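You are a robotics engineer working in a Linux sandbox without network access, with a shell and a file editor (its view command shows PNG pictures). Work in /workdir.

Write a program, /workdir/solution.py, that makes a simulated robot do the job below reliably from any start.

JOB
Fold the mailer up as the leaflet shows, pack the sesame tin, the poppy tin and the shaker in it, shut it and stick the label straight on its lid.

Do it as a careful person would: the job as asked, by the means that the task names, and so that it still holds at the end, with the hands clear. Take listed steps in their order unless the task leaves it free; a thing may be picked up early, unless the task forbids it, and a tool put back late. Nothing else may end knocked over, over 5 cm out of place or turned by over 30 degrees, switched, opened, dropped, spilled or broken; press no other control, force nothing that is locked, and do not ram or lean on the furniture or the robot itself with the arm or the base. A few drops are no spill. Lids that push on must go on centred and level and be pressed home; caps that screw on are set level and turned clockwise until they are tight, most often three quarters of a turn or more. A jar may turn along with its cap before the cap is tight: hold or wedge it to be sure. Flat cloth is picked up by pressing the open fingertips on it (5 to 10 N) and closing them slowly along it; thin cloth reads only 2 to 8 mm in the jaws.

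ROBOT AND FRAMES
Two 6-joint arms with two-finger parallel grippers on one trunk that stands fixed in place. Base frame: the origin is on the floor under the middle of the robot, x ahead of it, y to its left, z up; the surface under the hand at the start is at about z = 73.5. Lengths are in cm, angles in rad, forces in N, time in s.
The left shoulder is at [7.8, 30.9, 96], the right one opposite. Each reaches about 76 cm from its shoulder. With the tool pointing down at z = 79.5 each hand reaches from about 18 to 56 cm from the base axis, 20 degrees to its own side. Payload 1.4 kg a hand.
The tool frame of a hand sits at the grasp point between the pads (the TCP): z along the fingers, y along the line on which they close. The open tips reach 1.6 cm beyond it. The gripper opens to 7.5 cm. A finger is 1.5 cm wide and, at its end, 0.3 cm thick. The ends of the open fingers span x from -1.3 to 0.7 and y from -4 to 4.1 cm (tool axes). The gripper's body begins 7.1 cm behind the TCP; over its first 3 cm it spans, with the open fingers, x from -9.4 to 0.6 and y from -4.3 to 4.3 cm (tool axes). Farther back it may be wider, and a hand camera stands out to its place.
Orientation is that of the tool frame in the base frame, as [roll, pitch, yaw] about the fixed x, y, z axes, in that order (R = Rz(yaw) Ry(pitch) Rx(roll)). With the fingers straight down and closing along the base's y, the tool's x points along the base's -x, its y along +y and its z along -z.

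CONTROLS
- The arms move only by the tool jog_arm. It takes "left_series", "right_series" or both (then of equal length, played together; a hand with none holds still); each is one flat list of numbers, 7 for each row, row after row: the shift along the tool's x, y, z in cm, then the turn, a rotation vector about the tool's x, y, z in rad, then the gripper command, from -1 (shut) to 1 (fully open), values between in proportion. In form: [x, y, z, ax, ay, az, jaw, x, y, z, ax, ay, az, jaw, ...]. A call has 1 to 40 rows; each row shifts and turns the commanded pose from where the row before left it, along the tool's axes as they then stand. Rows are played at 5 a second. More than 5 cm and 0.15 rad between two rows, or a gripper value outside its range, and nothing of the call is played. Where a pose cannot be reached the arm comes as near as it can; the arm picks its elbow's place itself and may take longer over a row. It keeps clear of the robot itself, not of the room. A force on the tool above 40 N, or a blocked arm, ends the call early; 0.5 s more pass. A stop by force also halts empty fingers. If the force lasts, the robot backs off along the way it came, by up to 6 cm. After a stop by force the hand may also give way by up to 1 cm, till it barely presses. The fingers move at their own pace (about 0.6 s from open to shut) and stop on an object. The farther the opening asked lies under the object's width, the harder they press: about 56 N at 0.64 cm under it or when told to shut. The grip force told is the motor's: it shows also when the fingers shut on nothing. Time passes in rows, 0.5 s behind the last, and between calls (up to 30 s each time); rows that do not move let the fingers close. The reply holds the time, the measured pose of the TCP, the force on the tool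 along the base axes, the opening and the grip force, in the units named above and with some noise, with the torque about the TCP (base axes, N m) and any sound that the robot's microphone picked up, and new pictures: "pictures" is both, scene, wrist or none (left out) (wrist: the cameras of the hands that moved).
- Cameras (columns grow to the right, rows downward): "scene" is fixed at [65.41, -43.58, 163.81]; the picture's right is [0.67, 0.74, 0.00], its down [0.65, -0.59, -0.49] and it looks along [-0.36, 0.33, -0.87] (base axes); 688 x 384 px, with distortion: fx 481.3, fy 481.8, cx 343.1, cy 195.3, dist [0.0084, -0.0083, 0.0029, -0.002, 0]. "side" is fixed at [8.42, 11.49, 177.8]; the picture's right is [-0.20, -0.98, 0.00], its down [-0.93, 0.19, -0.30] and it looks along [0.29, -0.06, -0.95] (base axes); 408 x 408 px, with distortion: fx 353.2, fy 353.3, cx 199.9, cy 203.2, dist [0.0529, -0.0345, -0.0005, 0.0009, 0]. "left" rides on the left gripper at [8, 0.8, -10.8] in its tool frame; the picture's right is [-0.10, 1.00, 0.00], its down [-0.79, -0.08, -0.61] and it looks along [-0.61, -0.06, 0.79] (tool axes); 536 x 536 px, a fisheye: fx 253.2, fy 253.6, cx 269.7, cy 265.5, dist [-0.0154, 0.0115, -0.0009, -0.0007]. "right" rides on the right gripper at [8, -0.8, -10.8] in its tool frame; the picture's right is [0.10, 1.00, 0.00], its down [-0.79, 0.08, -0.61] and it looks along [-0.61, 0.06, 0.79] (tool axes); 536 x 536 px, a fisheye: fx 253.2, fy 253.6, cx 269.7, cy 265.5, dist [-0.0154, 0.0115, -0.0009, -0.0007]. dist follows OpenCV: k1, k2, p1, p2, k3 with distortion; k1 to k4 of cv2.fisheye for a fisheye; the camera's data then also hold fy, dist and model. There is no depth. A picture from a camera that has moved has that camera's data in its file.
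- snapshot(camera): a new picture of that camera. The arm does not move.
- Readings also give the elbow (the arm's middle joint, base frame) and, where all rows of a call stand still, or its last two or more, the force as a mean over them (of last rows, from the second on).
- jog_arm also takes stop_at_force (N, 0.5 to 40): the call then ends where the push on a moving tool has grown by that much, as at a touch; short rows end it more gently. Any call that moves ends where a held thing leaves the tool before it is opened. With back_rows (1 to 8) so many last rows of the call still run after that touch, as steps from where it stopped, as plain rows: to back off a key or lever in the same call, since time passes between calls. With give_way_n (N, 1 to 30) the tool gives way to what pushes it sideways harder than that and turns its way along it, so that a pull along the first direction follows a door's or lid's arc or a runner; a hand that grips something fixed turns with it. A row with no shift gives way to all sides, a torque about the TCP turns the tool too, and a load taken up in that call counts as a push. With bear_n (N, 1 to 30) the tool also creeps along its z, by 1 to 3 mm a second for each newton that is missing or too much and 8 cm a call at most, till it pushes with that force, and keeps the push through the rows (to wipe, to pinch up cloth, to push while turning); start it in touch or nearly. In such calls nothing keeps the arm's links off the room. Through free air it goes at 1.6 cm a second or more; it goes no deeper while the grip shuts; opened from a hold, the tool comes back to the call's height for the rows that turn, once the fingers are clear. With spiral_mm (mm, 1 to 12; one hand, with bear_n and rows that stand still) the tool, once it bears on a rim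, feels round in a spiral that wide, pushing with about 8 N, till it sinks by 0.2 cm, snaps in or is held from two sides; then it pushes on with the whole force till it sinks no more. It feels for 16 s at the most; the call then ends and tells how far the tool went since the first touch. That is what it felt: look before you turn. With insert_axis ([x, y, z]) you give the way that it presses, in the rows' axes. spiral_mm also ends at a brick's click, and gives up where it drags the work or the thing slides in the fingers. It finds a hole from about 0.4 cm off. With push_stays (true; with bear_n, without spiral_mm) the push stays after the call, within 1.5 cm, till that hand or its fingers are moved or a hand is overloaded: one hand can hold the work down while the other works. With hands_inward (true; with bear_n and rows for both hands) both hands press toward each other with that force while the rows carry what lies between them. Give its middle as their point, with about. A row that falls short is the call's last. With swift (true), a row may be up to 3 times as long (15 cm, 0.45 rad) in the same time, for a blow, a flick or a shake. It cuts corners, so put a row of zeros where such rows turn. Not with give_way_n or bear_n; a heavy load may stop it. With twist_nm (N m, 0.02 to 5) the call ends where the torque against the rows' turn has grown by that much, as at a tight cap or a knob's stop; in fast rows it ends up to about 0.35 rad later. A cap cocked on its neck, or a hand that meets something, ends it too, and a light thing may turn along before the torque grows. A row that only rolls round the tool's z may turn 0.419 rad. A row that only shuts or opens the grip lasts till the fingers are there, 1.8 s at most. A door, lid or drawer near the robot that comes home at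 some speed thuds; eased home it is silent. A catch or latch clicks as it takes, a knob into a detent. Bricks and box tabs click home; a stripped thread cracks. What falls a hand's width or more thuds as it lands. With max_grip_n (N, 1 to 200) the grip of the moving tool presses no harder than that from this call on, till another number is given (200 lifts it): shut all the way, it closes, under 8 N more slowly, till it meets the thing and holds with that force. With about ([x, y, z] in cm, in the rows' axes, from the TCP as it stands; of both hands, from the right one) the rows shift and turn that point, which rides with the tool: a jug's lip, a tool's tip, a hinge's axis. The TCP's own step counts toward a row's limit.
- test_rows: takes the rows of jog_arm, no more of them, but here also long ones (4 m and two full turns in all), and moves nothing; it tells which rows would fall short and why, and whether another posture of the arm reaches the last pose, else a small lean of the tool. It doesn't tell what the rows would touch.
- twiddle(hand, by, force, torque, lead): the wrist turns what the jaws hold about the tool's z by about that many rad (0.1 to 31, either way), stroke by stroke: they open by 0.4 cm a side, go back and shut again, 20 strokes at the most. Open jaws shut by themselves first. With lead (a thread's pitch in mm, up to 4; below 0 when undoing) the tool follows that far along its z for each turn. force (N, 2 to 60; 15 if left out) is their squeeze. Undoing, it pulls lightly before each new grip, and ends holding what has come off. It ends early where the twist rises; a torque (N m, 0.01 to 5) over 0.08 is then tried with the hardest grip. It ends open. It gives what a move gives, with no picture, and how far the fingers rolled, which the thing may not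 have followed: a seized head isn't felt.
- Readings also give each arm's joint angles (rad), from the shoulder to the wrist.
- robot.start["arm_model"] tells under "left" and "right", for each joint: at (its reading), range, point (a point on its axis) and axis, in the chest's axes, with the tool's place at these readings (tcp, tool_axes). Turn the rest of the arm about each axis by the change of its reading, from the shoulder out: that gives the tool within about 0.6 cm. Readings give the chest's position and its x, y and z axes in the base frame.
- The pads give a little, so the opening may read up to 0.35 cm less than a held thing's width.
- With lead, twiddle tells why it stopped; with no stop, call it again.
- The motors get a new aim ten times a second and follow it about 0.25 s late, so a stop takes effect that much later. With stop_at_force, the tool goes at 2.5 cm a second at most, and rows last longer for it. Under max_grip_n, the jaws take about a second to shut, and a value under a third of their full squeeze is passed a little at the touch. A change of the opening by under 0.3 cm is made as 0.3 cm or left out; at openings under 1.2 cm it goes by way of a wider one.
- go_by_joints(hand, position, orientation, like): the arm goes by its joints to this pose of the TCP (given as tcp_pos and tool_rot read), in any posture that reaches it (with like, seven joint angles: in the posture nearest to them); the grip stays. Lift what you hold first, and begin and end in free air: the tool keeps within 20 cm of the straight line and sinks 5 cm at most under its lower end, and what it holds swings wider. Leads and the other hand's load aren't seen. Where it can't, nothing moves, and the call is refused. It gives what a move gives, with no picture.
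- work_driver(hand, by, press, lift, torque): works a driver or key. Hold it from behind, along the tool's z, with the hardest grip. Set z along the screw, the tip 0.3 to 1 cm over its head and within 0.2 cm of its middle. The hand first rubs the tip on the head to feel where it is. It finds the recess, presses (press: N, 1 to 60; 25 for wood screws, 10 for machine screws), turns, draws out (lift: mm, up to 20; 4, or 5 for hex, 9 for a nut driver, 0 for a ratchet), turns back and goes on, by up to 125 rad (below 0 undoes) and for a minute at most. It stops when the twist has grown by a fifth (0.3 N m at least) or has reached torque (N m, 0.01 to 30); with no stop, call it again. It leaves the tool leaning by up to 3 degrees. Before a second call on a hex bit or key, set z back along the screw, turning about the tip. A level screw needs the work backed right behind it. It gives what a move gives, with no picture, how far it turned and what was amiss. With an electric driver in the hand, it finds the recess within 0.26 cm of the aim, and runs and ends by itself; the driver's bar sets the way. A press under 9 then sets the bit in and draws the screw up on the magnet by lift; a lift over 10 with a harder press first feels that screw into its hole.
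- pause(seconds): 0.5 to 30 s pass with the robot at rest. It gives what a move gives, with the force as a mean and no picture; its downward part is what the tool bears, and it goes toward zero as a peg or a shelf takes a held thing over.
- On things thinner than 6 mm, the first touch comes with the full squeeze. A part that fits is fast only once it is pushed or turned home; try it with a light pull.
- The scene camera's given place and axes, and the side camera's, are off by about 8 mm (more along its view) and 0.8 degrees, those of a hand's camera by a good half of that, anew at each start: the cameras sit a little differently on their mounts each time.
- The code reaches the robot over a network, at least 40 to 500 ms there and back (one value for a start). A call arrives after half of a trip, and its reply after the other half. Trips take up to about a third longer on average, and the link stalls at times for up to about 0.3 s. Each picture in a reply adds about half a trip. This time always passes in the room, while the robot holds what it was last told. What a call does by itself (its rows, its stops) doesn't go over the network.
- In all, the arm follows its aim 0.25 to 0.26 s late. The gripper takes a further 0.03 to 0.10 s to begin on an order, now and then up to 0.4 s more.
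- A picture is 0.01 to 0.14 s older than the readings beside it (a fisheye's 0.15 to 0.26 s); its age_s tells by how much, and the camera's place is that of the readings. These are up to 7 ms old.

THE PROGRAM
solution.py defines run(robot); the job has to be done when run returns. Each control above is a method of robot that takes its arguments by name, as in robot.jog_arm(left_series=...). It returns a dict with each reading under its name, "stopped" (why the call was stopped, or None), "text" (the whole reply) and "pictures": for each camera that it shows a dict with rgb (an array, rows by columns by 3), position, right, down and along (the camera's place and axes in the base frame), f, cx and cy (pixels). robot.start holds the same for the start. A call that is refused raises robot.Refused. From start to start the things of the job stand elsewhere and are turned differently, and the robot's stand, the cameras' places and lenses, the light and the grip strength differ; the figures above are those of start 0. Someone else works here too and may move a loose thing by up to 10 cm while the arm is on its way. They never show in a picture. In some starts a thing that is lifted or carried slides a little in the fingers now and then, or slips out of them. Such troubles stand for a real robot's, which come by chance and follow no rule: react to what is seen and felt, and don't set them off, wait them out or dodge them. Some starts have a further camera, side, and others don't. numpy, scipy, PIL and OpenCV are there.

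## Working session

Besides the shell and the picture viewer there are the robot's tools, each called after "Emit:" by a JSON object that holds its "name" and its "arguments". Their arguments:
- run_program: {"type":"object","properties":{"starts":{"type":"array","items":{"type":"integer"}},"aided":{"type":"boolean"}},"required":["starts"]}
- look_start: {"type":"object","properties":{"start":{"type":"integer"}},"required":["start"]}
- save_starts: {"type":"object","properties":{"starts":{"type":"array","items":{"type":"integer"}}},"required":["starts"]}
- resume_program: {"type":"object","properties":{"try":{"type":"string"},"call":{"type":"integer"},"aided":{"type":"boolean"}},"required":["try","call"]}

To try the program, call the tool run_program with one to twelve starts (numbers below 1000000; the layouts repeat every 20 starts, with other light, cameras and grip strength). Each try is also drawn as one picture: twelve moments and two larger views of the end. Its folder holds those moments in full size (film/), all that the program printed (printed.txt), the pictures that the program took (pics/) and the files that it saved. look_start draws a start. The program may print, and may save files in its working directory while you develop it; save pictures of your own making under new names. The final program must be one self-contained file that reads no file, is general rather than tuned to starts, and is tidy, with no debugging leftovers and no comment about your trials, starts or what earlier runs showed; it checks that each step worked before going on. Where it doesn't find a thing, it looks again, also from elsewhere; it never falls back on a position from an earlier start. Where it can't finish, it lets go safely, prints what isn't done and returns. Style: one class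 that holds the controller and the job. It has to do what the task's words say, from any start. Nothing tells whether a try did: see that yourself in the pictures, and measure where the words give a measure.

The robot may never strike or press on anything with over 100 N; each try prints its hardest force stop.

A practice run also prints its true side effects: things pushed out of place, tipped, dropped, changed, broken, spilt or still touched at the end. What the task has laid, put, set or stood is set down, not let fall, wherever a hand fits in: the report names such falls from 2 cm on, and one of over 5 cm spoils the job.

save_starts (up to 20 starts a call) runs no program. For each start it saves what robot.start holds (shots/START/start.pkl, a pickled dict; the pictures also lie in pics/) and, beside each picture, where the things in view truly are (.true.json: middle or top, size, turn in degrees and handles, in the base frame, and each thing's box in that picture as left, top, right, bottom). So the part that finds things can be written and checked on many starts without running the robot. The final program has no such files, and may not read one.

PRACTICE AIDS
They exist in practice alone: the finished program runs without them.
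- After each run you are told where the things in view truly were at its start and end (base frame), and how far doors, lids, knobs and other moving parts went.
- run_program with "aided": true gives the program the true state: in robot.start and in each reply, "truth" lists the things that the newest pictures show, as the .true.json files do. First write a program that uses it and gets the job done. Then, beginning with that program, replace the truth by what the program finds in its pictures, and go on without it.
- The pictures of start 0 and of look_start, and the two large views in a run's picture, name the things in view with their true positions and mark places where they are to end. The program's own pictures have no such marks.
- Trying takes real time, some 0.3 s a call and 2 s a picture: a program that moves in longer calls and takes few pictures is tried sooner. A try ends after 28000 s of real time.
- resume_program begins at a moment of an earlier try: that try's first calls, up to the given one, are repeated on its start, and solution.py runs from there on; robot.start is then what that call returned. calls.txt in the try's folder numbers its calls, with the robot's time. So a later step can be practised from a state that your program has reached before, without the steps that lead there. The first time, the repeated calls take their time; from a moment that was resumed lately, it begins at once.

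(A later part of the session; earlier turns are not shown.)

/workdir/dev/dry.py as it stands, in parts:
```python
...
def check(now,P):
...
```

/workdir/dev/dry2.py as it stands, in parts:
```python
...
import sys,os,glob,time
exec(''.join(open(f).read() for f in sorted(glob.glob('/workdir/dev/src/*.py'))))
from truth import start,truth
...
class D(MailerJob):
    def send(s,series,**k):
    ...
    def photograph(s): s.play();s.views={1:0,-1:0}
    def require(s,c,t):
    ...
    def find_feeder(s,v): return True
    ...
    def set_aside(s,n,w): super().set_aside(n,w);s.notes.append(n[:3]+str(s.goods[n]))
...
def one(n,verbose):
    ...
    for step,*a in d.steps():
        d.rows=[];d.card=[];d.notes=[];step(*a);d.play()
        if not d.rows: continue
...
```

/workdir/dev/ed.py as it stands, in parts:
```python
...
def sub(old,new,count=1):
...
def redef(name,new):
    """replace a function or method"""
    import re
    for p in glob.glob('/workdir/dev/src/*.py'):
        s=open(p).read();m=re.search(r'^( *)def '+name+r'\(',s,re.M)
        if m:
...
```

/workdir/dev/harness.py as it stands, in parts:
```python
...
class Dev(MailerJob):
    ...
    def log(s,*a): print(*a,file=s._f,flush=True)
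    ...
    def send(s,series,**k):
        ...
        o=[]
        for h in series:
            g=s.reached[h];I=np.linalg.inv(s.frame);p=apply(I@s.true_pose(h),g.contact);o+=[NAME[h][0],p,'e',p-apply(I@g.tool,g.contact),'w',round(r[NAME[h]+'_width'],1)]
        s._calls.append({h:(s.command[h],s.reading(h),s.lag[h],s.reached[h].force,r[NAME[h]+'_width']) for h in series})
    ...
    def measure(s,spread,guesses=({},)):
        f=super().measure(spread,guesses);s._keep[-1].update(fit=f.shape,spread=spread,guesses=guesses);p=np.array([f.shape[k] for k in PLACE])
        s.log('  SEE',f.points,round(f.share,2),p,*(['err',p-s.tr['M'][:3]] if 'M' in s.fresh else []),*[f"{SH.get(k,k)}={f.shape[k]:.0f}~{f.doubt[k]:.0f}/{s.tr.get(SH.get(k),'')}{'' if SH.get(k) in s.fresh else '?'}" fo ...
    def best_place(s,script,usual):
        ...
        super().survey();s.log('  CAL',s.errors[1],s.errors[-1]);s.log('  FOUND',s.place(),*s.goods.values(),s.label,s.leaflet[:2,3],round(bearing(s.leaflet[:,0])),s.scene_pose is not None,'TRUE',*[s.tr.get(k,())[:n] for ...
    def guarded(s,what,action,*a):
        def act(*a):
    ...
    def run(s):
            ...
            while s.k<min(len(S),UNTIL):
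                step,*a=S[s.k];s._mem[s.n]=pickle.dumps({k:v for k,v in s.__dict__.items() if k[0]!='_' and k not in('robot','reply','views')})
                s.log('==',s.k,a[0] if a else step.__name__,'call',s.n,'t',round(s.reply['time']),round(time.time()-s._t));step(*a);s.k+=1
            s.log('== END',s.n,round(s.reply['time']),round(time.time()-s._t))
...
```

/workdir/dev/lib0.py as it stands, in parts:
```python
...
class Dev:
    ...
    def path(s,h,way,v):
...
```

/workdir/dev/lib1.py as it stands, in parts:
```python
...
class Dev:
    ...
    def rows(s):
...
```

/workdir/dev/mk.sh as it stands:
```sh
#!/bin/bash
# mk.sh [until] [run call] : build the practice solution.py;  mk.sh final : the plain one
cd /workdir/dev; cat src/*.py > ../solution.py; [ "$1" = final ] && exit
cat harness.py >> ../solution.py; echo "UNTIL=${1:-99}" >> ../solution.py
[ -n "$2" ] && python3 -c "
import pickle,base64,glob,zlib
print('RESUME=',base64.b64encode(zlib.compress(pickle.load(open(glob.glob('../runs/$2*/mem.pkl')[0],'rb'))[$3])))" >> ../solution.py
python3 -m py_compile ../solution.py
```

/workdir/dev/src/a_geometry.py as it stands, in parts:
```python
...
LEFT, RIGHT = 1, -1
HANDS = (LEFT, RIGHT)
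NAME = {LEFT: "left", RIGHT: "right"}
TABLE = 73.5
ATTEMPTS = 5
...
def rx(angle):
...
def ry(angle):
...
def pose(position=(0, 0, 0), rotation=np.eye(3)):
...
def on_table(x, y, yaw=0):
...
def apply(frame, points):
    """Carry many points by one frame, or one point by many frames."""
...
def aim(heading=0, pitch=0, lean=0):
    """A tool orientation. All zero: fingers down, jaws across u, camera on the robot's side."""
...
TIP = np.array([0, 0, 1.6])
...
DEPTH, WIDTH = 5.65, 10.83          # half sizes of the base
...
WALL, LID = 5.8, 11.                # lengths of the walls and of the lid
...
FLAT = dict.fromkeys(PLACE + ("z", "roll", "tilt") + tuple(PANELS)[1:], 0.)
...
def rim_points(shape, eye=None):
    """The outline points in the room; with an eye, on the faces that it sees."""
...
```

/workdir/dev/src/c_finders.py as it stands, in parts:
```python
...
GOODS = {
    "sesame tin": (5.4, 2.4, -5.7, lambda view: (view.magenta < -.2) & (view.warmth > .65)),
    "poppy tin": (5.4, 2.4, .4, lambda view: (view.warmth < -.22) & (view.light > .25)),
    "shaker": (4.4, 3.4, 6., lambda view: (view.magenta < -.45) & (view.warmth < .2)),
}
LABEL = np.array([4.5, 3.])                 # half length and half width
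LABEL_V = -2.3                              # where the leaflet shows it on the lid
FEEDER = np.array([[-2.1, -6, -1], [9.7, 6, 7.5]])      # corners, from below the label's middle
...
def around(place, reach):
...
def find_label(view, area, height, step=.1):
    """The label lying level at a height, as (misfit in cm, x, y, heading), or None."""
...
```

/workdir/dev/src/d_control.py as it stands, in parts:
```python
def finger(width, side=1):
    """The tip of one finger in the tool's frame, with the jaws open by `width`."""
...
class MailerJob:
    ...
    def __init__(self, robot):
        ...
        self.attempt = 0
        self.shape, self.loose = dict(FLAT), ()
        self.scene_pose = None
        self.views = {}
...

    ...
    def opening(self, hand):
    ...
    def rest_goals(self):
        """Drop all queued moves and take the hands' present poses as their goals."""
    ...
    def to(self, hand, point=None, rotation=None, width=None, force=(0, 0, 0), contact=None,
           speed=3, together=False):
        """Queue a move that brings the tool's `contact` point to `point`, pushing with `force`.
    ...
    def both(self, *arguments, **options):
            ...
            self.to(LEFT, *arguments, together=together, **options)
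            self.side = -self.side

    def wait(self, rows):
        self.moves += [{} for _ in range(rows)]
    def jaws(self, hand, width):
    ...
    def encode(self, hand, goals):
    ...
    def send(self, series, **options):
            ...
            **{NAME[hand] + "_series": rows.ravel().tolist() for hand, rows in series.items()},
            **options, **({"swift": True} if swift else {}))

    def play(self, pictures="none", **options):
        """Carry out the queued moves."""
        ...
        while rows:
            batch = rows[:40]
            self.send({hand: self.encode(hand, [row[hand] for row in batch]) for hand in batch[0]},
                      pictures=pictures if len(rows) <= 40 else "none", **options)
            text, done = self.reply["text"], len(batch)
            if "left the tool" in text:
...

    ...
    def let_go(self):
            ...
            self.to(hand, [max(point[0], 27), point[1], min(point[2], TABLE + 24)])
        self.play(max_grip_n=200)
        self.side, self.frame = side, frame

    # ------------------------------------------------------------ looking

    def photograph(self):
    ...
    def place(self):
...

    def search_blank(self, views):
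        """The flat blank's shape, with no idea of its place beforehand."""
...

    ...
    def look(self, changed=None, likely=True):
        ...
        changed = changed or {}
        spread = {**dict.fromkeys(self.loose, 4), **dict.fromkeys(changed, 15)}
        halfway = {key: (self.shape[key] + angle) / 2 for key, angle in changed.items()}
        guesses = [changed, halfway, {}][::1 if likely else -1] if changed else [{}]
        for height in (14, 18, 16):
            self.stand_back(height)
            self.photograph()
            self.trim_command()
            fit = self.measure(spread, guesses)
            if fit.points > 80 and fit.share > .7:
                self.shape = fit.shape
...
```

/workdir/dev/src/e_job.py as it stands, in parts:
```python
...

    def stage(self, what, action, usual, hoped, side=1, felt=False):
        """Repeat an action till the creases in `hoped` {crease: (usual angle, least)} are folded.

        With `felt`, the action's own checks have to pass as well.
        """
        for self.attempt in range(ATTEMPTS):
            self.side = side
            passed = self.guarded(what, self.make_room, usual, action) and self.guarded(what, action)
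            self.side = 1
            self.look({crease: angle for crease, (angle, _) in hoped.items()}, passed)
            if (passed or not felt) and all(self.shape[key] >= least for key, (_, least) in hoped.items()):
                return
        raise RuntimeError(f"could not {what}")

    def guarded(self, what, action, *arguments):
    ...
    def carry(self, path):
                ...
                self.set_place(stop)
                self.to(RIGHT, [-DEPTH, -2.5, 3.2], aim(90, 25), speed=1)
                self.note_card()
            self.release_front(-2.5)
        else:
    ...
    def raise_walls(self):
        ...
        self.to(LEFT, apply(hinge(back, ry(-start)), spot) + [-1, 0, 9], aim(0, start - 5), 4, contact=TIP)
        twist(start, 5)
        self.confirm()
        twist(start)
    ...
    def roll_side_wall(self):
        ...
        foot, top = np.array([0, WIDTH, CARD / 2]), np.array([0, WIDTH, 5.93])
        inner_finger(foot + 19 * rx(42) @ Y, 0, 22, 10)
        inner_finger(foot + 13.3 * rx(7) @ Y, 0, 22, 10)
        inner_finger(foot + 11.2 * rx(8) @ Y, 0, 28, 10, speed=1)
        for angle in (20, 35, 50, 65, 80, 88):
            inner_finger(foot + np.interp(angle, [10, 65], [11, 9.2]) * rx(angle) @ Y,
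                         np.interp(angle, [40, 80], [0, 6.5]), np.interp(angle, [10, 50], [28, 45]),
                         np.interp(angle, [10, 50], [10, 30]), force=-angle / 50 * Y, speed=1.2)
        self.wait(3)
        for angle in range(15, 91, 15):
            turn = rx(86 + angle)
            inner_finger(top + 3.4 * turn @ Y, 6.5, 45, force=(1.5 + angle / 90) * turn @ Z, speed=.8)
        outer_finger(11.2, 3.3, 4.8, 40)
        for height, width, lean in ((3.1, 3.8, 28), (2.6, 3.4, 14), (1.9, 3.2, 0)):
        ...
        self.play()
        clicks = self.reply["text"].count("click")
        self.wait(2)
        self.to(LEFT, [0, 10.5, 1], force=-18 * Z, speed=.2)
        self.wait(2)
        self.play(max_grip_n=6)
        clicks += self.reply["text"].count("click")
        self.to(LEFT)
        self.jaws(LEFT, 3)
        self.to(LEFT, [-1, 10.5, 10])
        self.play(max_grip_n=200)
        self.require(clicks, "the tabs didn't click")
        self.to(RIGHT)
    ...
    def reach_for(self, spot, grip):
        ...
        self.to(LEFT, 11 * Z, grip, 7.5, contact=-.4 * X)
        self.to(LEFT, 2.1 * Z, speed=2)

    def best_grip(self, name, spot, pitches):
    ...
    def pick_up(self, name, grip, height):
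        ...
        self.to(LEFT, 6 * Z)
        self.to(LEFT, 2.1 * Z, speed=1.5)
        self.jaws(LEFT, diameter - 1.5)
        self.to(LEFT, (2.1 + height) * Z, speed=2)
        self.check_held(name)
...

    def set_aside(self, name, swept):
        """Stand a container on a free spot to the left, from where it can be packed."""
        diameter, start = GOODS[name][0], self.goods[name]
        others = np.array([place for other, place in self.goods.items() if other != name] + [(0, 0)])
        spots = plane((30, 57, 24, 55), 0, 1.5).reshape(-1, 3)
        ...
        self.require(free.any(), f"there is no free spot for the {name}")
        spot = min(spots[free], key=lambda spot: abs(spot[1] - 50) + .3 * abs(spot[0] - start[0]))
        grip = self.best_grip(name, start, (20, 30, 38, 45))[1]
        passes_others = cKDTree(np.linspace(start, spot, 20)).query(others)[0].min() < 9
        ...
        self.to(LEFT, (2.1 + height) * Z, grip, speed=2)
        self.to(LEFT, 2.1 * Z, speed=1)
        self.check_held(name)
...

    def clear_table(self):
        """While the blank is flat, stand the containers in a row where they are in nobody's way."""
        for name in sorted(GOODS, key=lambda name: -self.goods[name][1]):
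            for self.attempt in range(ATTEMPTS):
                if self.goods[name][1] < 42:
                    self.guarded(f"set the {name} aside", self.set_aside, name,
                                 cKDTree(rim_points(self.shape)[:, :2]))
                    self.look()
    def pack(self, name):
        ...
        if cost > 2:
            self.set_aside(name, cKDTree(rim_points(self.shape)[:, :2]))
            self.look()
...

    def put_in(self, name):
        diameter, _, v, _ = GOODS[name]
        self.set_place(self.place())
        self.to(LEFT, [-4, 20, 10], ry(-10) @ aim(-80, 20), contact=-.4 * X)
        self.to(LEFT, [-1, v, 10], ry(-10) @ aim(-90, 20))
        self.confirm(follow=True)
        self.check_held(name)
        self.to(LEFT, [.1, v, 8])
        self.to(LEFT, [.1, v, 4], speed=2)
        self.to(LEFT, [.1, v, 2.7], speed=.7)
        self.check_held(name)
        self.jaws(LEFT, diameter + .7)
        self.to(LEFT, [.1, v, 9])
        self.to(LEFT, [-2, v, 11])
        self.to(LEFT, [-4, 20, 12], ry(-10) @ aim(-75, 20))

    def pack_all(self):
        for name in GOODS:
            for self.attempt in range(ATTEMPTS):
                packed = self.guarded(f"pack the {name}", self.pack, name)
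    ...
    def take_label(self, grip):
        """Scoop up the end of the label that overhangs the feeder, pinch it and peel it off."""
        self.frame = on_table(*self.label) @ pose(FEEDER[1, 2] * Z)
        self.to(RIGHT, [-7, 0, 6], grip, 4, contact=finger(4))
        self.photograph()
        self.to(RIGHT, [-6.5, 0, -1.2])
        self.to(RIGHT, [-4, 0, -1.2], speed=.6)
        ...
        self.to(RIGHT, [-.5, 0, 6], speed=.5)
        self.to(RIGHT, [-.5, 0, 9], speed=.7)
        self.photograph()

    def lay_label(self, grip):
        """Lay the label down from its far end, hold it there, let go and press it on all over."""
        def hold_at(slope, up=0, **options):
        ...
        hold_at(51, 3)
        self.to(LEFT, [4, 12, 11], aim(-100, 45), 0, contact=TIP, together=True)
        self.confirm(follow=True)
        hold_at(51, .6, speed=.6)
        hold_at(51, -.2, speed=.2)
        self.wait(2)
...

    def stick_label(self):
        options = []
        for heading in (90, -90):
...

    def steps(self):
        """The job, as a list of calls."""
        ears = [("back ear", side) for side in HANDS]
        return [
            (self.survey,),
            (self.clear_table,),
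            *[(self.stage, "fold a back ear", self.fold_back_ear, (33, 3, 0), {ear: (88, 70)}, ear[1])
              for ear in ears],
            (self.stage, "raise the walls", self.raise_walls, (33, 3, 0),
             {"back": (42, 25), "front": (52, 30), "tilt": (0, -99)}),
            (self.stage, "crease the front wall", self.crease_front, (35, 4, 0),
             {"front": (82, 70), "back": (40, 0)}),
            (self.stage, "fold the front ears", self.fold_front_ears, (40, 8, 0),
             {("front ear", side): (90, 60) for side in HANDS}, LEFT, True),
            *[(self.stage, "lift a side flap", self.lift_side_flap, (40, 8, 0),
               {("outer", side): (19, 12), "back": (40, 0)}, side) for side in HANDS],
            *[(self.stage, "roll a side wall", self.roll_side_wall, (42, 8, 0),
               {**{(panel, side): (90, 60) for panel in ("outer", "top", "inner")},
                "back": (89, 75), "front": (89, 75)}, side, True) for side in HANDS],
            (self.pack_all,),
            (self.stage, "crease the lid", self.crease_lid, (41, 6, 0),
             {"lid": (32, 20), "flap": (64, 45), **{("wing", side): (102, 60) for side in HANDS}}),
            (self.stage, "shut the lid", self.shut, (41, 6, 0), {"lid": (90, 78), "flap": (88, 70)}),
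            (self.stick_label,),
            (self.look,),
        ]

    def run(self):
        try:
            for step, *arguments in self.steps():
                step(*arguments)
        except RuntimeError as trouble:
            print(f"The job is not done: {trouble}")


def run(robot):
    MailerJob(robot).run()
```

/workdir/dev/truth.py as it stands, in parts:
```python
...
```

```bash
cd /workdir/dev; cat > /tmp/p.py <<'E'
import sys; sys.path.insert(0,'/workdir/dev')
from ed import *
# --- controller
sub("""        self.shape, self.loose = dict(FLAT), ()
""","""        self.shape, self.loose = dict(FLAT), {}
        self.clicks = 0
""")
sub("""            **options, **({"swift": True} if swift else {}))
""","""            **options, **({"swift": True} if swift else {}))
        self.clicks += self.reply["text"].count("click")
""")
sub("""            batch = rows[:40]
            self.send({hand: self.encode(hand, [row[hand] for row in batch]) for hand in batch[0]},
                      pictures=pictures if len(rows) <= 40 else "none", **options)
""","""            batch, before = rows[:40], dict(self.command)
            try:
                self.send({hand: self.encode(hand, [row[hand] for row in batch]) for hand in batch[0]},
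                          pictures=pictures if len(rows) <= 40 else "none", **options)
            except self.robot.Refused as refusal:
                self.command = before
                self.rest_goals()
                raise RuntimeError(f"a move was refused: {refusal}") from None
""")
sub("""        self.play(max_grip_n=200)
        self.side, self.frame = side, frame
""","""        self.side, self.frame = side, frame
        with suppress(RuntimeError):
            self.play(max_grip_n=200)
""")
sub("import re\n","import re\nfrom contextlib import suppress\n")
sub("""        spread = {**dict.fromkeys(self.loose, 4), **dict.fromkeys(changed, 15)}
""","""        spread = {**self.loose, **dict.fromkeys(changed, 15)}
        self.loose = dict.fromkeys(spread, 4)
""")
sub("""            self.stand_back(height)
            self.photograph()
            self.trim_command()
""","""            self.stand_back(height)
            if not self.guarded("stand back", self.photograph):
                continue
            self.trim_command()
""")
sub("""    def search_blank(self, views):""",'''    def keep_away(self, hand, v=24, **options):
        """Queue the move that takes an idle hand out of the mailer's way."""
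        self.to(hand, [-2, v * hand, 15], aim(-self.shape["yaw"] * self.side, 5), 7, contact=TIP, **options)

    def search_blank(self, views):''')
# --- job
sub("""    def stage(self, what, action, usual, hoped, side=1, felt=False):
        \"\"\"Repeat an action till the creases in `hoped` {crease: (usual angle, least)} are folded.

        With `felt`, the action's own checks have to pass as well.
        \"\"\"
        for self.attempt in range(ATTEMPTS):
            self.side = side
            passed = self.guarded(what, self.make_room, usual, action) and self.guarded(what, action)
            self.side = 1
            self.look({crease: angle for crease, (angle, _) in hoped.items()}, passed)
            if (passed or not felt) and all(self.shape[key] >= least for key, (_, least) in hoped.items()):
                return
        raise RuntimeError(f"could not {what}")
""",'''    def fold(self, what, action, usual, hoped, side=1, felt=False, needs=None):
        """Repeat an action till the creases in `hoped` {crease: (usual angle, least)} are folded.

        With `felt`, the action's own checks have to pass as well. `needs` is another such fold
        that has to be there before each attempt.
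        """
        passed = False
        for attempt in range(ATTEMPTS + 1):
            if (passed or not felt) and all(self.shape[key] >= least for key, (_, least) in hoped.items()):
                return
            self.require(attempt < ATTEMPTS, f"could not {what}")
            if needs:
                self.fold(*needs)
            self.side, self.attempt = side, attempt
            passed = self.guarded(what, self.make_room, usual, action) and self.guarded(what, action)
            self.side = 1
            self.look({crease: angle for crease, (angle, _) in hoped.items()}, passed)

    def repeat(self, what, action, *arguments, check=None):
        """Repeat an action till it goes through or, if there is a check, till that is met."""
        for self.attempt in range(ATTEMPTS):
            passed = self.guarded(what, action, *arguments)
            if self.table is not None:
                self.look()
            if check(*arguments) if check else passed:
                return
        raise RuntimeError(f"could not {what}")
''')
sub("""                self.to(RIGHT, [-DEPTH, -2.5, 3.2], aim(90, 25), speed=1)
""","""                self.to(RIGHT, [-DEPTH, -2.5, 3.2], aim(90, 25), speed=1)
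                self.keep_away(LEFT, together=True)
""")
sub("""        twist(start, 5)
""","""        self.keep_away(RIGHT, together=True)
        twist(start, 5)
""")
sub("""        self.side = -self.side
        self.hold_front(-spot[1], 0, 5, spot[2])
""","""        self.keep_away(RIGHT, 31)
        self.side = -self.side
        self.hold_front(-spot[1], 0, 5, spot[2])
""")
sub("""        inner_finger(foot + 19 * rx(42) @ Y, 0, 22, 10)
        inner_finger(foot + 13.3 * rx(7) @ Y, 0, 22, 10)
        inner_finger(foot + 11.2 * rx(8) @ Y, 0, 28, 10, speed=1)
        for angle in (20, 35, 50, 65, 80, 88):
            inner_finger(foot + np.interp(angle, [10, 65], [11, 9.2]) * rx(angle) @ Y,
                         np.interp(angle, [40, 80], [0, 6.5]), np.interp(angle, [10, 50], [28, 45]),
                         np.interp(angle, [10, 50], [10, 30]), force=-angle / 50 * Y, speed=1.2)
        self.wait(3)
        for angle in range(15, 91, 15):
            turn = rx(86 + angle)
            inner_finger(top + 3.4 * turn @ Y, 6.5, 45, force=(1.5 + angle / 90) * turn @ Z, speed=.8)
""","""        curl, clicks = min(90, self.angle("top") + self.angle("inner")), self.clicks
        if curl < 25:
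            inner_finger(foot + 19 * rx(42) @ Y, 0, 22, 10)
            inner_finger(foot + 13.3 * rx(7) @ Y, 0, 22, 10)
            inner_finger(foot + 11.2 * rx(8) @ Y, 0, 28, 10, speed=1)
            for angle in (20, 35, 50, 65, 80, 88):
                inner_finger(foot + np.interp(angle, [10, 65], [11, 9.2]) * rx(angle) @ Y,
                             np.interp(angle, [40, 80], [0, 6.5]), np.interp(angle, [10, 50], [28, 45]),
                             np.interp(angle, [10, 50], [10, 30]), force=-angle / 50 * Y, speed=1.2)
        else:
            inner_finger(foot + 17 * rx(45) @ Y, 6.5, 35, 20)
            for angle in np.linspace(max(35, self.angle("outer") - 20), 88, 4):
                inner_finger(foot + rx(angle) @ (WALL * Y + rx(curl) @ [0, 3.4, -.4]), 6.5, 45, speed=1.2)
        self.wait(3)
        for angle in np.arange(90, curl, -15)[::-1]:
            turn = rx(86 + angle)
            inner_finger(top + 3.4 * turn @ Y, 6.5, 45, force=(1.5 + angle / 90) * turn @ Z, speed=.8)
""")
sub("""        clicks = self.reply["text"].count("click")
        self.wait(2)
""","""        self.require(self.opening(LEFT) > .45, "the side wall didn't roll over")
        self.wait(2)
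""")
sub("""        clicks += self.reply["text"].count("click")
        self.to(LEFT)
""","""        self.to(LEFT)
""")
sub("self.require(clicks, ","self.require(self.clicks > clicks, ")
sub("""        self.to(LEFT, 2.1 * Z, speed=2)
""","""        self.to(LEFT, GRIP_HEIGHT * Z)
""")
sub("""        self.to(LEFT, 2.1 * Z, speed=1.5)
""","""        self.to(LEFT, GRIP_HEIGHT * Z, speed=.8)
""")
sub("(2.1 + height) * Z","(GRIP_HEIGHT + height) * Z",2)
sub("self.to(LEFT, 2.1 * Z, speed=1)","self.to(LEFT, GRIP_HEIGHT * Z, speed=.7)")
sub("LABEL = np.array","GRIP_HEIGHT = 2.35\nLABEL = np.array")
sub("""        spot = min(spots[free], key=lambda spot: abs(spot[1] - 50) + .3 * abs(spot[0] - start[0]))
""","""        row = cKDTree([(x, 49.5) for x in (33, 43.5, 54)])
        spot = min(spots[free], key=lambda spot: row.query(spot)[0] + .2 * abs(spot[0] - start[0]))
""")
sub("""    def set_aside(self, name, swept):""","""    def set_aside(self, name, swept=None):""")
sub("""        others = np.array([place for""","""        swept = swept or cKDTree(rim_points(self.shape)[:, :2])
        others = np.array([place for""")
sub("self.set_aside(name, cKDTree(rim_points(self.shape)[:, :2]))","self.set_aside(name)")
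redef('clear_table','''
    def clear_table(self):
        """While the blank is flat, stand the containers in a row where they are out of the way."""
        for name in sorted(GOODS, key=lambda name: -self.goods[name][1]):
            if self.goods[name][1] < 42:
                self.repeat(f"set the {name} aside", self.set_aside, name)
''')
redef('put_in','''
    def put_in(self, name):
        diameter, _, v, _ = GOODS[name]
        self.set_place(self.place())
        self.to(LEFT, [-4, 20, 10.2], ry(-12) @ aim(-80, 20), contact=-.4 * X)
        self.to(LEFT, [-1, v, 10.2], ry(-16) @ aim(-90, 20))
        self.confirm(follow=True)
        self.check_held(name)
        self.to(LEFT, [.1, v, 8])
        self.to(LEFT, [.1, v, 4.4], speed=2)
        self.to(LEFT, [.1, v, 3.1], speed=.7)
        self.check_held(name)
        self.jaws(LEFT, diameter + .7)
        self.to(LEFT, [-.5, v, 9])
        self.to(LEFT, [-2, v, 11])
        self.to(LEFT, [-4, 20, 12], ry(-12) @ aim(-75, 20))
        if self.rehearsal is None:
            self.goods[name] = apply(self.frame, v * Y)[:2]
''')
redef('pack_all','''
    def is_inside(self, name):
        u, v, _ = apply(np.linalg.inv(on_table(*self.place())), [*self.goods[name], TABLE])
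        return abs(u) < DEPTH and abs(v) < WIDTH

    def pack_all(self):
        for name in GOODS:
            self.repeat(f"pack the {name}", self.pack, name, check=self.is_inside)
            del self.goods[name]
''')
sub("""        self.frame = on_table(*self.label) @ pose(FEEDER[1, 2] * Z)
        self.to(RIGHT, [-7, 0, 6], grip, 4, contact=finger(4))
        self.photograph()
""","""        before = self.label
        self.frame = on_table(*before) @ pose(FEEDER[1, 2] * Z)
        self.to(RIGHT, [-7, 0, 6], grip, 4, contact=finger(4))
        self.photograph()
        if self.rehearsal is None:
            self.require(self.find_feeder([self.views[RIGHT]]), "the label isn't on its feeder")
            self.require(np.linalg.norm((self.label - before) * [1, 1, .15]) < 3, "the feeder has moved")
        self.frame = on_table(*self.label) @ pose(FEEDER[1, 2] * Z)
""")
sub("""        self.to(RIGHT, [-.5, 0, 9], speed=.7)
        self.photograph()
""","""        self.to(RIGHT, [-.5, 0, 9], speed=.7)
        self.photograph()
        if self.rehearsal is None:
            self.require(not self.find_feeder([self.views[RIGHT]]), "the label stayed on its feeder")
""")
sub("""        self.to(LEFT, [4, 12, 11], aim(-100, 45), 0, contact=TIP, together=True)
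        self.confirm(follow=True)
        hold_at(51, .6, speed=.6)
""","""        self.to(LEFT, [9, 7, 18], aim(-115, 45), 0, contact=TIP, together=True)
        self.confirm(follow=True)
        self.to(LEFT, [4, 12, 11], aim(-100, 45))
        hold_at(51, .6, speed=.6)
""")
sub("""    def stick_label(self):
""","""    def label_is_on(self):
        \"\"\"Whether the label is seen lying flat on the lid.\"\"\"
        found = [find_label(self.views[hand], around(self.place(), 14), WALL) for hand in HANDS]
        found = [label for label in found if label]
        if found:
            skew = (min(found)[3] - self.shape["yaw"] + 90) % 180 - 90
            self.require(abs(skew) < 10, f"the label has stuck {abs(skew):.0f} degrees askew")
        return bool(found)

    def stick_label(self):
""")
redef('steps','''
    def steps(self):
        """The job as a list of (what is to be done, the call that does it)."""
        def fold(what, *details):
            return what, partial(self.fold, what, *details)

        def repeat(what, action, check=None):
            return what, partial(self.repeat, what, action, check=check)

        def pair(panel, usual, least):
            return {(panel, side): (usual, least) for side in HANDS}

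        any_angle = -90
        lift = {side: (f"lift the {NAME[side]} side flap", self.lift_side_flap, (40, 8, 0),
                       {("outer", side): (20, 12)}, side) for side in HANDS}
        return [
            repeat("find the things", self.survey),
            ("clear the table", self.clear_table),
            *[fold(f"fold the {NAME[side]} back ear", self.fold_back_ear, (33, 3, 0),
                   {("back ear", side): (90, 70)}, side) for side in HANDS],
            fold("raise the walls", self.raise_walls, (33, 3, 0),
                 {"back": (44, 25), "front": (54, 30), "tilt": (0, any_angle)}),
            fold("crease the front wall", self.crease_front, (35, 4, 0),
                 {"front": (85, 70), **pair("front ear", -10, any_angle)}),
            fold("fold the front ears", self.fold_front_ears, (40, 8, 0), pair("front ear", 98, 60), LEFT, True),
            *[fold(*lift[side]) for side in HANDS],
            *[fold(f"roll the {NAME[side]} side wall", self.roll_side_wall, (42, 8, 0),
                   {**{(panel, side): (90, 60) for panel in ("outer", "top", "inner")},
                    "back": (87, 75), "front": (89, 75)}, side, True, lift[side]) for side in HANDS],
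            ("pack the tins and the shaker", self.pack_all),
            fold("crease the lid", self.crease_lid, (41, 6, 0),
                 {"lid": (33, 20), "flap": (62, 45), **pair("wing", 102, 60)}),
            fold("shut the lid", self.shut, (41, 6, 0), {"lid": (90, 78), "flap": (88, 70)}),
            repeat("stick the label on", self.stick_label, self.label_is_on),
        ]
''')
sub("""        try:
            for step, *arguments in self.steps():
                step(*arguments)
        except RuntimeError as trouble:
            print(f"The job is not done: {trouble}")
""","""        steps = self.steps()
        try:
            while steps:
                steps[0][1]()
                steps.pop(0)
        except RuntimeError as trouble:
            self.let_go()
            print(f"Stopped: {trouble}. Not done: {', '.join(what for what, _ in steps)}.")
""")
sub("step,*a=S[s.k];","what,step=S[s.k];")
sub("a[0] if a else step.__name__,","what,")
sub(";step(*a);",";step();")
sub("""        o=[]
        for h in series:""","""        o=[]
        if r['stopped']: extra+=[str(r[NAME[h]+'_wrist_force']) for h in series]
        for h in series:""")
sub("    def guarded(s,what","""    def find_feeder(s,views):
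        r=super().find_feeder(views)
        if r and len(views)==1: s.log('  SEE label',s.label,s.tr.get('label'))
        return r
    def label_is_on(s):
        s.log('  SEE label',*[np.array(find_label(s.views[h],around(s.place(),14),WALL)) for h in HANDS],s.tr.get('label'));return super().label_is_on()
    def guarded(s,what""")
sub(" for k in spread]);return f"," for k in spread if spread[k]>5 or abs(f.shape[k]-s.shape[k])>5]);return f")
E
python3 /tmp/p.py; ./mk.sh; cat dry2.py
```

```text
"""dry run of the planner and all steps with a perfect robot and perfect eyes: dry2.py starts..."""
import sys,os,glob,time
exec(''.join(open(f).read() for f in sorted(glob.glob('/workdir/dev/src/*.py'))))
from truth import start,truth
np.set_printoptions(precision=1,suppress=True,linewidth=220)
LEAF={0:(62.5,-6,-2),1:(58.5,-7,3),2:(73,0,0),3:(67,3,0),4:(58.5,10,7),5:(64.5,-5.7,2),6:(60,-7,0),7:(63,-17,0),8:(66,0,-3),9:(61,-12,0),10:(63,-9,-2),11:(61,4,0),12:(65,-5,2),13:(60.5,4,0),14:(59.5,-7,-7),15:(69.5,8,0),16:(66.5,-12,0),17:(73,10,0),18:(67.5,-18,-2),19:(65,-1,0)}
EDGE={2:25,17:24,10:19,19:19,8:19,3:19,5:19,12:19,15:19}
class R:
    def __init__(s,n): s.start=start(n);s.r={**s.start,'text':'click','stopped':None}
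class D(MailerJob):
    def send(s,series,**k):
        s.reply=s.robot.r;s.n+=1;s.t+=.7+.2*len(next(iter(series.values())))
    def true_pose(s,h): return s.reached[h].tool if hasattr(s,'reached') else super().true_pose(h)
    def take_rows(s,stride=1):
        rows=super().take_rows(stride)
        if s.rehearsal is None and rows: s.rows+=[{**s.reached,**r} for r in rows];s.card.append(rim_points(s.shape))
        return rows
    def photograph(s): s.play();s.views={1:0,-1:0}
    def require(s,c,t):
        if 'spot' in t: assert c
    def find_goods(s,v,n): return n
    def find_feeder(s,v): return True
    def measure(s,spread,guesses=({},)): return SimpleNamespace(shape={**s.shape,**guesses[0]},points=999,share=1)
    def set_aside(s,n,w): super().set_aside(n,w);s.notes.append(n[:3]+str(s.goods[n]))
    def carry(s,p):
        super().carry(p)
        if s.rehearsal is None: s.notes.append('->'+str(p[-1]))
    def search_blank(s,v): return s.true
    def fit_loosely(s,v,sh): return None
    def setup(s,n):
        T=truth(n);m=T['mailer'];s.true={**FLAT,'x':m['centre'][0],'y':m['centre'][1],'yaw':m['yaw']+90};s.n=s.t=0
        s.goods={k:np.array(T[k]['centre'][:2]) for k in GOODS};s.label=np.array([*T['label']['centre'][:2],T['label']['yaw']+90]);s.leaflet=on_table(*LEAF[n])
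        g=plane(WORK_AREA,0,MAP_STEP);s.table=(g[...,0]>EDGE.get(n,15))&(g[...,1]<55)
    def survey(s):
        s.photograph=lambda:(s.play(),setattr(s,'views',{h:SimpleNamespace() for h in HANDS}))
        try: super().survey()
        except Exception: pass
        s.shape=s.true;s.set_place(s.place())
def one(n,verbose):
    d=D(R(n));d.setup(n);t0=time.time();out=[]
    for step,*a in d.steps():
        d.rows=[];d.card=[];d.notes=[];step(*a);d.play()
        if not d.rows: continue
        sp,B=d.margins(SimpleNamespace(rows=d.rows,card=[rim_points(d.shape)] if step==d.survey else d.card))
        hh=(np.linalg.norm(B[1][0][:,:,None]-B[2][0][:,None],axis=-1)-B[1][1][:,None]-B[2][1]).min()
        w=[f'{k}:{v:.1f}' for k,v in zip('lJ lT rJ rT cF cL lF lL rF rL HH'.split(),[*sp,hh]) if v<LIM]
        if w or verbose: out.append(' '.join([(a[0] if a else step.__name__).replace(' the ',' ').replace(' a ',' '),*(d.notes if verbose else []),*w]))
    print(n,f'calls {d.n} t {d.t:.0f} cpu {time.time()-t0:.0f}',('\n  ' if verbose else ' | ').join(['']+out),flush=True)
LIM=float(os.environ.get('LIM',1))
if __name__=='__main__':
    from multiprocessing import Pool
    A=[int(x) for x in sys.argv[1:]] or range(20);Pool(2).starmap(one,[(n,len(A)<3) for n in A],1)
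```

```bash
cd /workdir/dev; python3 - <<'E'
s=open('dry2.py').read()
s=s.replace("def set_aside(s,n,w)","def label_is_on(s): return True\n    def trim_command(s): pass\n    def set_aside(s,n,w=None)").replace("for step,*a in d.steps():","for what,step in d.steps():").replace("step(*a);","step();").replace("step==d.survey","'find' in what").replace("(a[0] if a else step.__name__)","what")
open('dry2.py','w').write(s)
E
OMP_NUM_THREADS=1 LIM=0 python3 dry2.py 2>&1 | cut -c1-260
```

```text
multiprocessing.pool.RemoteTraceback: 
"""
Traceback (most recent call last):
  File "/workdir/dev/dry2.py", line 43, in one
    for what,step in d.steps():
                     ~~~~~~~^^
  File "<string>", line 1769, in steps
  File "<string>", line 1760, in repeat
NameError: name 'partial' is not defined
"""

The above exception was the direct cause of the following exception:

Traceback (most recent call last):
  File "/workdir/dev/dry2.py", line 54, in <module>
    A=[int(x) for x in sys.argv[1:]] or range(20);Pool(2).starmap(one,[(n,len(A)<3) for n in A],1)
                                                  ~~~~~~~~~~~~~~~^^^^^^^^^^^^^^^^^^^^^^^^^^^^^^^^^
NameError: name 'partial' is not defined
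```

```bash
cd /workdir/dev; python3 -c "
from ed import *
sub('from contextlib import suppress\n','from contextlib import suppress\nfrom functools import partial\n')"; ./mk.sh; OMP_NUM_THREADS=1 LIM=0 python3 dry2.py 2>&1 | tail -22 | cut -c1-260
```

```text
0 calls 134 t 565 cpu 14  | crease front wall HH:-0.6
1 calls 139 t 583 cpu 17  | crease front wall HH:-0.6
2 calls 134 t 568 cpu 14  | find things cF:-0.4 | clear table cF:-0.4 | fold left back ear cF:-0.4 | crease front wall HH:-0.6
3 calls 133 t 559 cpu 14  | crease front wall HH:-0.6
5 calls 133 t 556 cpu 12  | crease front wall HH:-0.6
4 calls 131 t 552 cpu 16  | crease front wall HH:-0.6
6 calls 133 t 555 cpu 13  | crease front wall HH:-0.6
7 calls 133 t 560 cpu 15  | crease front wall HH:-0.6
8 calls 133 t 553 cpu 12  | crease front wall HH:-0.6
9 calls 134 t 559 cpu 21  | crease front wall HH:-0.6 | stick label on rT:-1.1
10 calls 134 t 564 cpu 14  | find things cF:-0.6 cL:-0.3 | clear table cF:-0.6 cL:-0.3 | fold left back ear cF:-0.6 cL:-0.3 | crease front wall HH:-0.6
12 calls 134 t 560 cpu 15  | find things cF:-0.2 | clear table cF:-0.2 | fold left back ear cF:-0.2 | crease front wall HH:-0.6
11 calls 141 t 590 cpu 25  | crease front wall HH:-0.6
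13 calls 133 t 553 cpu 14  | crease front wall HH:-0.6
14 calls 138 t 575 cpu 14  | crease front wall HH:-0.6
15 calls 133 t 556 cpu 12  | crease front wall HH:-0.6
16 calls 133 t 560 cpu 12  | crease front wall HH:-0.6
17 calls 128 t 546 cpu 14  | crease front wall HH:-0.6
18 calls 134 t 561 cpu 15  | find things cF:-0.6 | clear table cF:-0.6 | fold left back ear cF:-0.6 | crease front wall HH:-0.6
19 calls 138 t 584 cpu 15  | find things cL:-0.6 | clear table cL:-0.6 | fold left back ear cL:-0.6 | crease front wall HH:-0.6
```

Emit:
{"name": "run_program", "arguments": {"starts": [1,2,4,6,9,10,11,14,15,17,18,19], "aided": true}}

```text
start 1: the program ran to its end; ended at 638 s after 128 calls; force stops 1, the hardest at 40 N; side effects: none; picture: runs/062_start1/film.png
truly, at the start (base frame, cm): mailer middle [25.5, 11.0, 73.6], turned -90.0 degrees; sesame tin middle [57.1, 25.4, 74.7], turned -97.0 degrees; mailer inside top [25.9, 11.0, 73.8], turned -90.0 degrees; poppy tin middle [54.5, 40.0, 74.7], turned 159.0 degrees; shaker middle [36.0, 33.9, 75.2], turned 44.0 degrees; label middle [40.8, -25.2, 81.0], turned -64.0 degrees; mailer right outer wall middle [25.5, -2.7, 73.6], turned to 0.0 degrees (shut 90.0, open 0.0); mailer right wall top middle [25.6, -5.9, 73.6], turned to 0.0 degrees (shut 90.0, open 0.0); mailer right back ear middle [34.0, -1.9, 73.6], turned to 0.0 degrees (shut 90.0, open 0.0); mailer right inner wall middle [25.6, -9.1, 73.6], turned to 0.0 degrees (shut 90.0, open 0.0); mailer left back ear middle [33.8, 24.1, 73.6], turned to 0.0 degrees (shut 90.0, open 0.0); mailer right front ear middle [17.1, -2.0, 73.6], turned to -0.0 degrees (shut 90.0, open 0.0); mailer left lid wing middle [42.5, 22.9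, 73.6], turned to 0.0 degrees (shut 90.0, open 0.0); mailer left inner wall middle [25.4, 31.2, 73.6], turned to 0.0 degrees (shut 90.0, open 0.0); mailer left wall top middle [25.4, 28.0, 73.6], turned to 0.0 degrees (shut 90.0, open 0.0); mailer left outer wall middle [25.4, 24.8, 73.6], turned to 0.0 degrees (shut 90.0, open 0.0)
truly, at the end (base frame, cm): mailer middle [42.3, 15.4, 73.6], turned -101.0 degrees; sesame tin middle [43.5, 49.5, 74.7], turned -64.0 degrees; mailer inside top [42.7, 15.3, 73.8], turned -101.0 degrees; poppy tin middle [54.1, 49.5, 74.7], turned 170.0 degrees; shaker middle [33.5, 49.6, 75.2], turned 73.0 degrees; label middle [40.8, -25.2, 81.0], turned -64.0 degrees; mailer right lid wing middle [45.6, 2.7, 85.0], turned to 0.1 degrees (shut 90.0, open 0.0); mailer right wall top middle [40.3, 5.1, 79.5], turned to 84.7 degrees (shut 90.0, open 0.0); mailer left wall top middle [44.4, 25.7, 79.5], turned to 82.7 degrees (shut 90.0, open 0.0); mailer right outer wall middle [40.2, 4.8, 76.6], turned to 89.5 degrees (shut 90.0, open 0.0); mailer right inner wall middle [40.4, 5.5, 76.7], turned to 94.5 degrees (shut 90.0, open 0.0); mailer right back ear middle [43.4, 4.5, 76.4], turned to 89.5 degrees (shut 90.0, open 0.0); mailer right front ear middle [37.2, 5.7, 76.4], turned to 89.5 degrees (shut 90.0, open 0.0); mailer left lid wing middle [50.3, 25.9, 85.0], turned to 0.4 degrees (shut 90.0, open 0.0); mailer left front ear middle [41.3, 26.4, 76.4], turned to 89.6 degrees (shut 90.0, open 0.0); mailer left outer wall middle [44.5, 26.1, 76.6], turned to 89.6 degrees (shut 90.0, open 0.0)
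truly, parts that move: mailer right outer wall turns from 90 (shut) to 0 (open) degrees: 0 at the start, 0 to 90.4 on the way, 89.5 at the end; mailer right wall top turns from 90 (shut) to 0 (open) degrees: 0 at the start, 0 to 89 on the way, 84.7 at the end; mailer right back ear turns from 90 (shut) to 0 (open) degrees: 0 at the start, 0 to 92.3 on the way, 89.5 at the end; mailer right inner wall turns from 90 (shut) to 0 (open) degrees: 0 at the start, 0 to 105.3 on the way, 94.5 at the end; mailer left back ear turns from 90 (shut) to 0 (open) degrees: 0 at the start, 0 to 92.1 on the way, 89.5 at the end; mailer right front ear turns from 90 (shut) to 0 (open) degrees: -0 at the start, -13.9 to 172.1 on the way, 89.5 at the end; mailer left lid wing turns from 90 (shut) to 0 (open) degrees: 0 at the start, 0 to 0.4 on the way, 0.4 at the end; mailer left inner wall turns from 90 (shut) to 0 (open) degrees: 0 at the start, 0 to 110.6 on the way, 96.6 at the end
While trying to roll the right side wall: stopped in row 8 (right hand): the force on the tool passed its limit at 40 N (the readings are from after the stop); the commanded pose is now the measured one
While trying to roll the right side wall: the tabs didn't click
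While trying to roll the right side wall: the tabs didn't click
While trying to roll the right side wall: the tabs didn't click
While trying to roll the right side wall: the tabs didn't click

start 2: the program ran to its end; ended at 579 s after 126 calls; force stops 0; side effects: none; picture: runs/062_start2/film.png
truly, at the start (base frame, cm): mailer middle [41.1, -12.2, 73.6], turned -61.0 degrees; sesame tin middle [65.4, 16.0, 74.7], turned 112.0 degrees; mailer inside top [41.4, -12.0, 73.8], turned -61.0 degrees; poppy tin middle [49.6, 25.2, 74.7], turned -139.0 degrees; shaker middle [59.8, 31.5, 75.2], turned -37.0 degrees; label middle [39.8, -41.1, 81.0], turned -62.0 degrees; mailer front wall middle [33.6, -16.3, 73.6], turned to 0.0 degrees (shut 90.0, open 0.0); mailer left front ear middle [27.4, -4.9, 73.6], turned to -0.0 degrees (shut 90.0, open 0.0); mailer left outer wall middle [34.4, -0.2, 73.6], turned to 0.0 degrees (shut 90.0, open 0.0); mailer left wall top middle [32.8, 2.7, 73.6], turned to 0.0 degrees (shut 90.0, open 0.0); mailer right front ear middle [40.0, -27.6, 73.6], turned to -0.0 degrees (shut 90.0, open 0.0); mailer back wall middle [48.5, -8.0, 73.6], turned to -0.0 degrees (shut 90.0, open 0.0); mailer left inner wall middle [31.3, 5.4, 73.6], turned to 0.0 degrees (shut 90.0, open 0.0); mailer left back ear middle [42.1, 3.2, 73.6], turned to 0.0 degrees (shut 90.0, open 0.0); mailer right outer wall middle [47.7, -24.2, 73.6], turned to 0.0 degrees (shut 90.0, open 0.0); mailer right wall top middle [49.3, -27.1, 73.6], turned to 0.0 degrees (shut 90.0, open 0.0)
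truly, at the end (base frame, cm): mailer middle [37.7, 6.9, 73.6], turned -92.0 degrees; sesame tin middle [32.7, 49.0, 74.7], turned 161.0 degrees; mailer inside top [38.1, 6.9, 73.8], turned -92.0 degrees; poppy tin middle [43.8, 49.5, 74.7], turned -106.0 degrees; shaker middle [54.0, 49.5, 75.2], turned -16.0 degrees; label middle [39.8, -41.1, 81.0], turned -62.0 degrees; mailer right lid wing middle [43.1, -5.1, 85.0], turned to 0.1 degrees (shut 90.0, open 0.0); mailer right inner wall middle [37.3, -6.1, 80.9], turned to 72.3 degrees (shut 90.0, open 0.0); mailer right wall top middle [37.2, -7.7, 78.5], turned to 6.4 degrees (shut 90.0, open 0.0); mailer left lid wing middle [43.9, 18.6, 85.0], turned to 0.5 degrees (shut 90.0, open 0.0); mailer right outer wall middle [37.3, -5.7, 75.9], turned to 50.9 degrees (shut 90.0, open 0.0); mailer left wall top middle [38.1, 17.5, 79.4], turned to 91.8 degrees (shut 90.0, open 0.0); mailer right back ear middle [40.6, -3.2, 76.4], turned to 101.5 degrees (shut 90.0, open 0.0); mailer right front ear middle [34.2, -3.0, 76.4], turned to 100.5 degrees (shut 90.0, open 0.0); mailer left outer wall middle [38.1, 17.8, 76.6], turned to 89.5 degrees (shut 90.0, open 0.0); mailer left inner wall middle [38.1, 17.1, 76.6], turned to 87.4 degrees (shut 90.0, open 0.0)
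truly, parts that move: mailer front wall turns from 90 (shut) to 0 (open) degrees: 0 at the start, 0 to 138.8 on the way, 90.4 at the end; mailer left front ear turns from 90 (shut) to 0 (open) degrees: -0 at the start, -10.5 to 172 on the way, 89.9 at the end; mailer left outer wall turns from 90 (shut) to 0 (open) degrees: 0 at the start, 0 to 90.5 on the way, 89.5 at the end; mailer left wall top turns from 90 (shut) to 0 (open) degrees: 0 at the start, 0 to 93.3 on the way, 91.8 at the end; mailer right front ear turns from 90 (shut) to 0 (open) degrees: -0 at the start, -10.5 to 172.1 on the way, 100.5 at the end; mailer back wall turns from 90 (shut) to 0 (open) degrees: -0 at the start, -0 to 92.4 on the way, 89.3 at the end; mailer left inner wall turns from 90 (shut) to 0 (open) degrees: 0 at the start, 0 to 110.2 on the way, 87.4 at the end; mailer left back ear turns from 90 (shut) to 0 (open) degrees: 0 at the start, 0 to 91.2 on the way, 89.5 at the end
While trying to roll the right side wall: stopped in row 9 (right hand): the arm was blocked; the commanded pose is now the measured one
While trying to roll the right side wall: the tabs didn't click
While trying to roll the right side wall: the tabs didn't click
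While trying to roll the right side wall: the tabs didn't click
While trying to roll the right side wall: the tabs didn't click

start 4: the program ran to its end; ended at 778 s after 153 calls; force stops 0; side effects: none; picture: runs/062_start4/film.png
truly, at the start (base frame, cm): mailer middle [26.8, 7.2, 73.6], turned -90.0 degrees; sesame tin middle [35.5, 43.1, 74.7], turned -73.0 degrees; mailer inside top [27.2, 7.2, 73.8], turned -90.0 degrees; poppy tin middle [33.3, 35.1, 74.7], turned 82.0 degrees; shaker middle [46.5, 34.9, 75.2], turned 67.0 degrees; label middle [34.9, -31.7, 81.0], turned -63.0 degrees; mailer right outer wall middle [26.8, -6.6, 73.6], turned to 0.0 degrees (shut 90.0, open 0.0); mailer right wall top middle [26.8, -9.8, 73.6], turned to 0.0 degrees (shut 90.0, open 0.0); mailer right back ear middle [35.2, -5.8, 73.6], turned to 0.0 degrees (shut 90.0, open 0.0); mailer right front ear middle [18.4, -5.8, 73.6], turned to -0.0 degrees (shut 90.0, open 0.0); mailer back wall middle [35.4, 7.2, 73.6], turned to -0.0 degrees (shut 90.0, open 0.0); mailer front wall middle [18.3, 7.2, 73.6], turned to 0.0 degrees (shut 90.0, open 0.0); mailer right inner wall middle [26.8, -13.0, 73.6], turned to 0.0 degrees (shut 90.0, open 0.0); mailer right lid wing middle [43.9, -4.7, 73.6], turned to 0.0 degrees (shut 90.0, open 0.0); mailer lid middle [43.8, 7.2, 73.6], turned to -0.0 degrees (shut 90.0, open 0.0); mailer left inner wall middle [26.9, 27.4, 73.6], turned to 0.0 degrees (shut 90.0, open 0.0)
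truly, at the end (base frame, cm): mailer middle [28.5, -5.1, 73.6], turned -70.0 degrees; sesame tin middle [33.4, -10.3, 75.0], turned -159.0 degrees; mailer inside top [28.9, -4.9, 73.8], turned -70.0 degrees; poppy tin middle [30.0, -3.6, 75.0], turned -19.0 degrees; shaker middle [27.6, 1.3, 75.5], turned -3.0 degrees; label middle [34.9, -31.7, 81.0], turned -63.0 degrees; mailer right lid wing middle [31.5, -14.1, 80.6], turned to 94.3 degrees (shut 90.0, open 0.0); mailer right wall top middle [32.2, -14.9, 79.5], turned to 84.7 degrees (shut 90.0, open 0.0); mailer right outer wall middle [32.3, -15.2, 76.6], turned to 89.5 degrees (shut 90.0, open 0.0); mailer right inner wall middle [32.0, -14.6, 76.7], turned to 94.6 degrees (shut 90.0, open 0.0); mailer right front ear middle [29.2, -16.0, 76.4], turned to 89.5 degrees (shut 90.0, open 0.0); label feeder middle [38.2, -30.0, 77.2], turned -63.0 degrees; mailer right back ear middle [35.1, -13.8, 76.4], turned to 89.5 degrees (shut 90.0, open 0.0); mailer left wall top middle [24.8, 4.8, 79.5], turned to 83.5 degrees (shut 90.0, open 0.0); mailer left back ear middle [27.7, 5.9, 76.4], turned to 89.5 degrees (shut 90.0, open 0.0); mailer tuck flap middle [24.0, -6.7, 87.6], turned to -35.7 degrees (shut 90.0, open 0.0)
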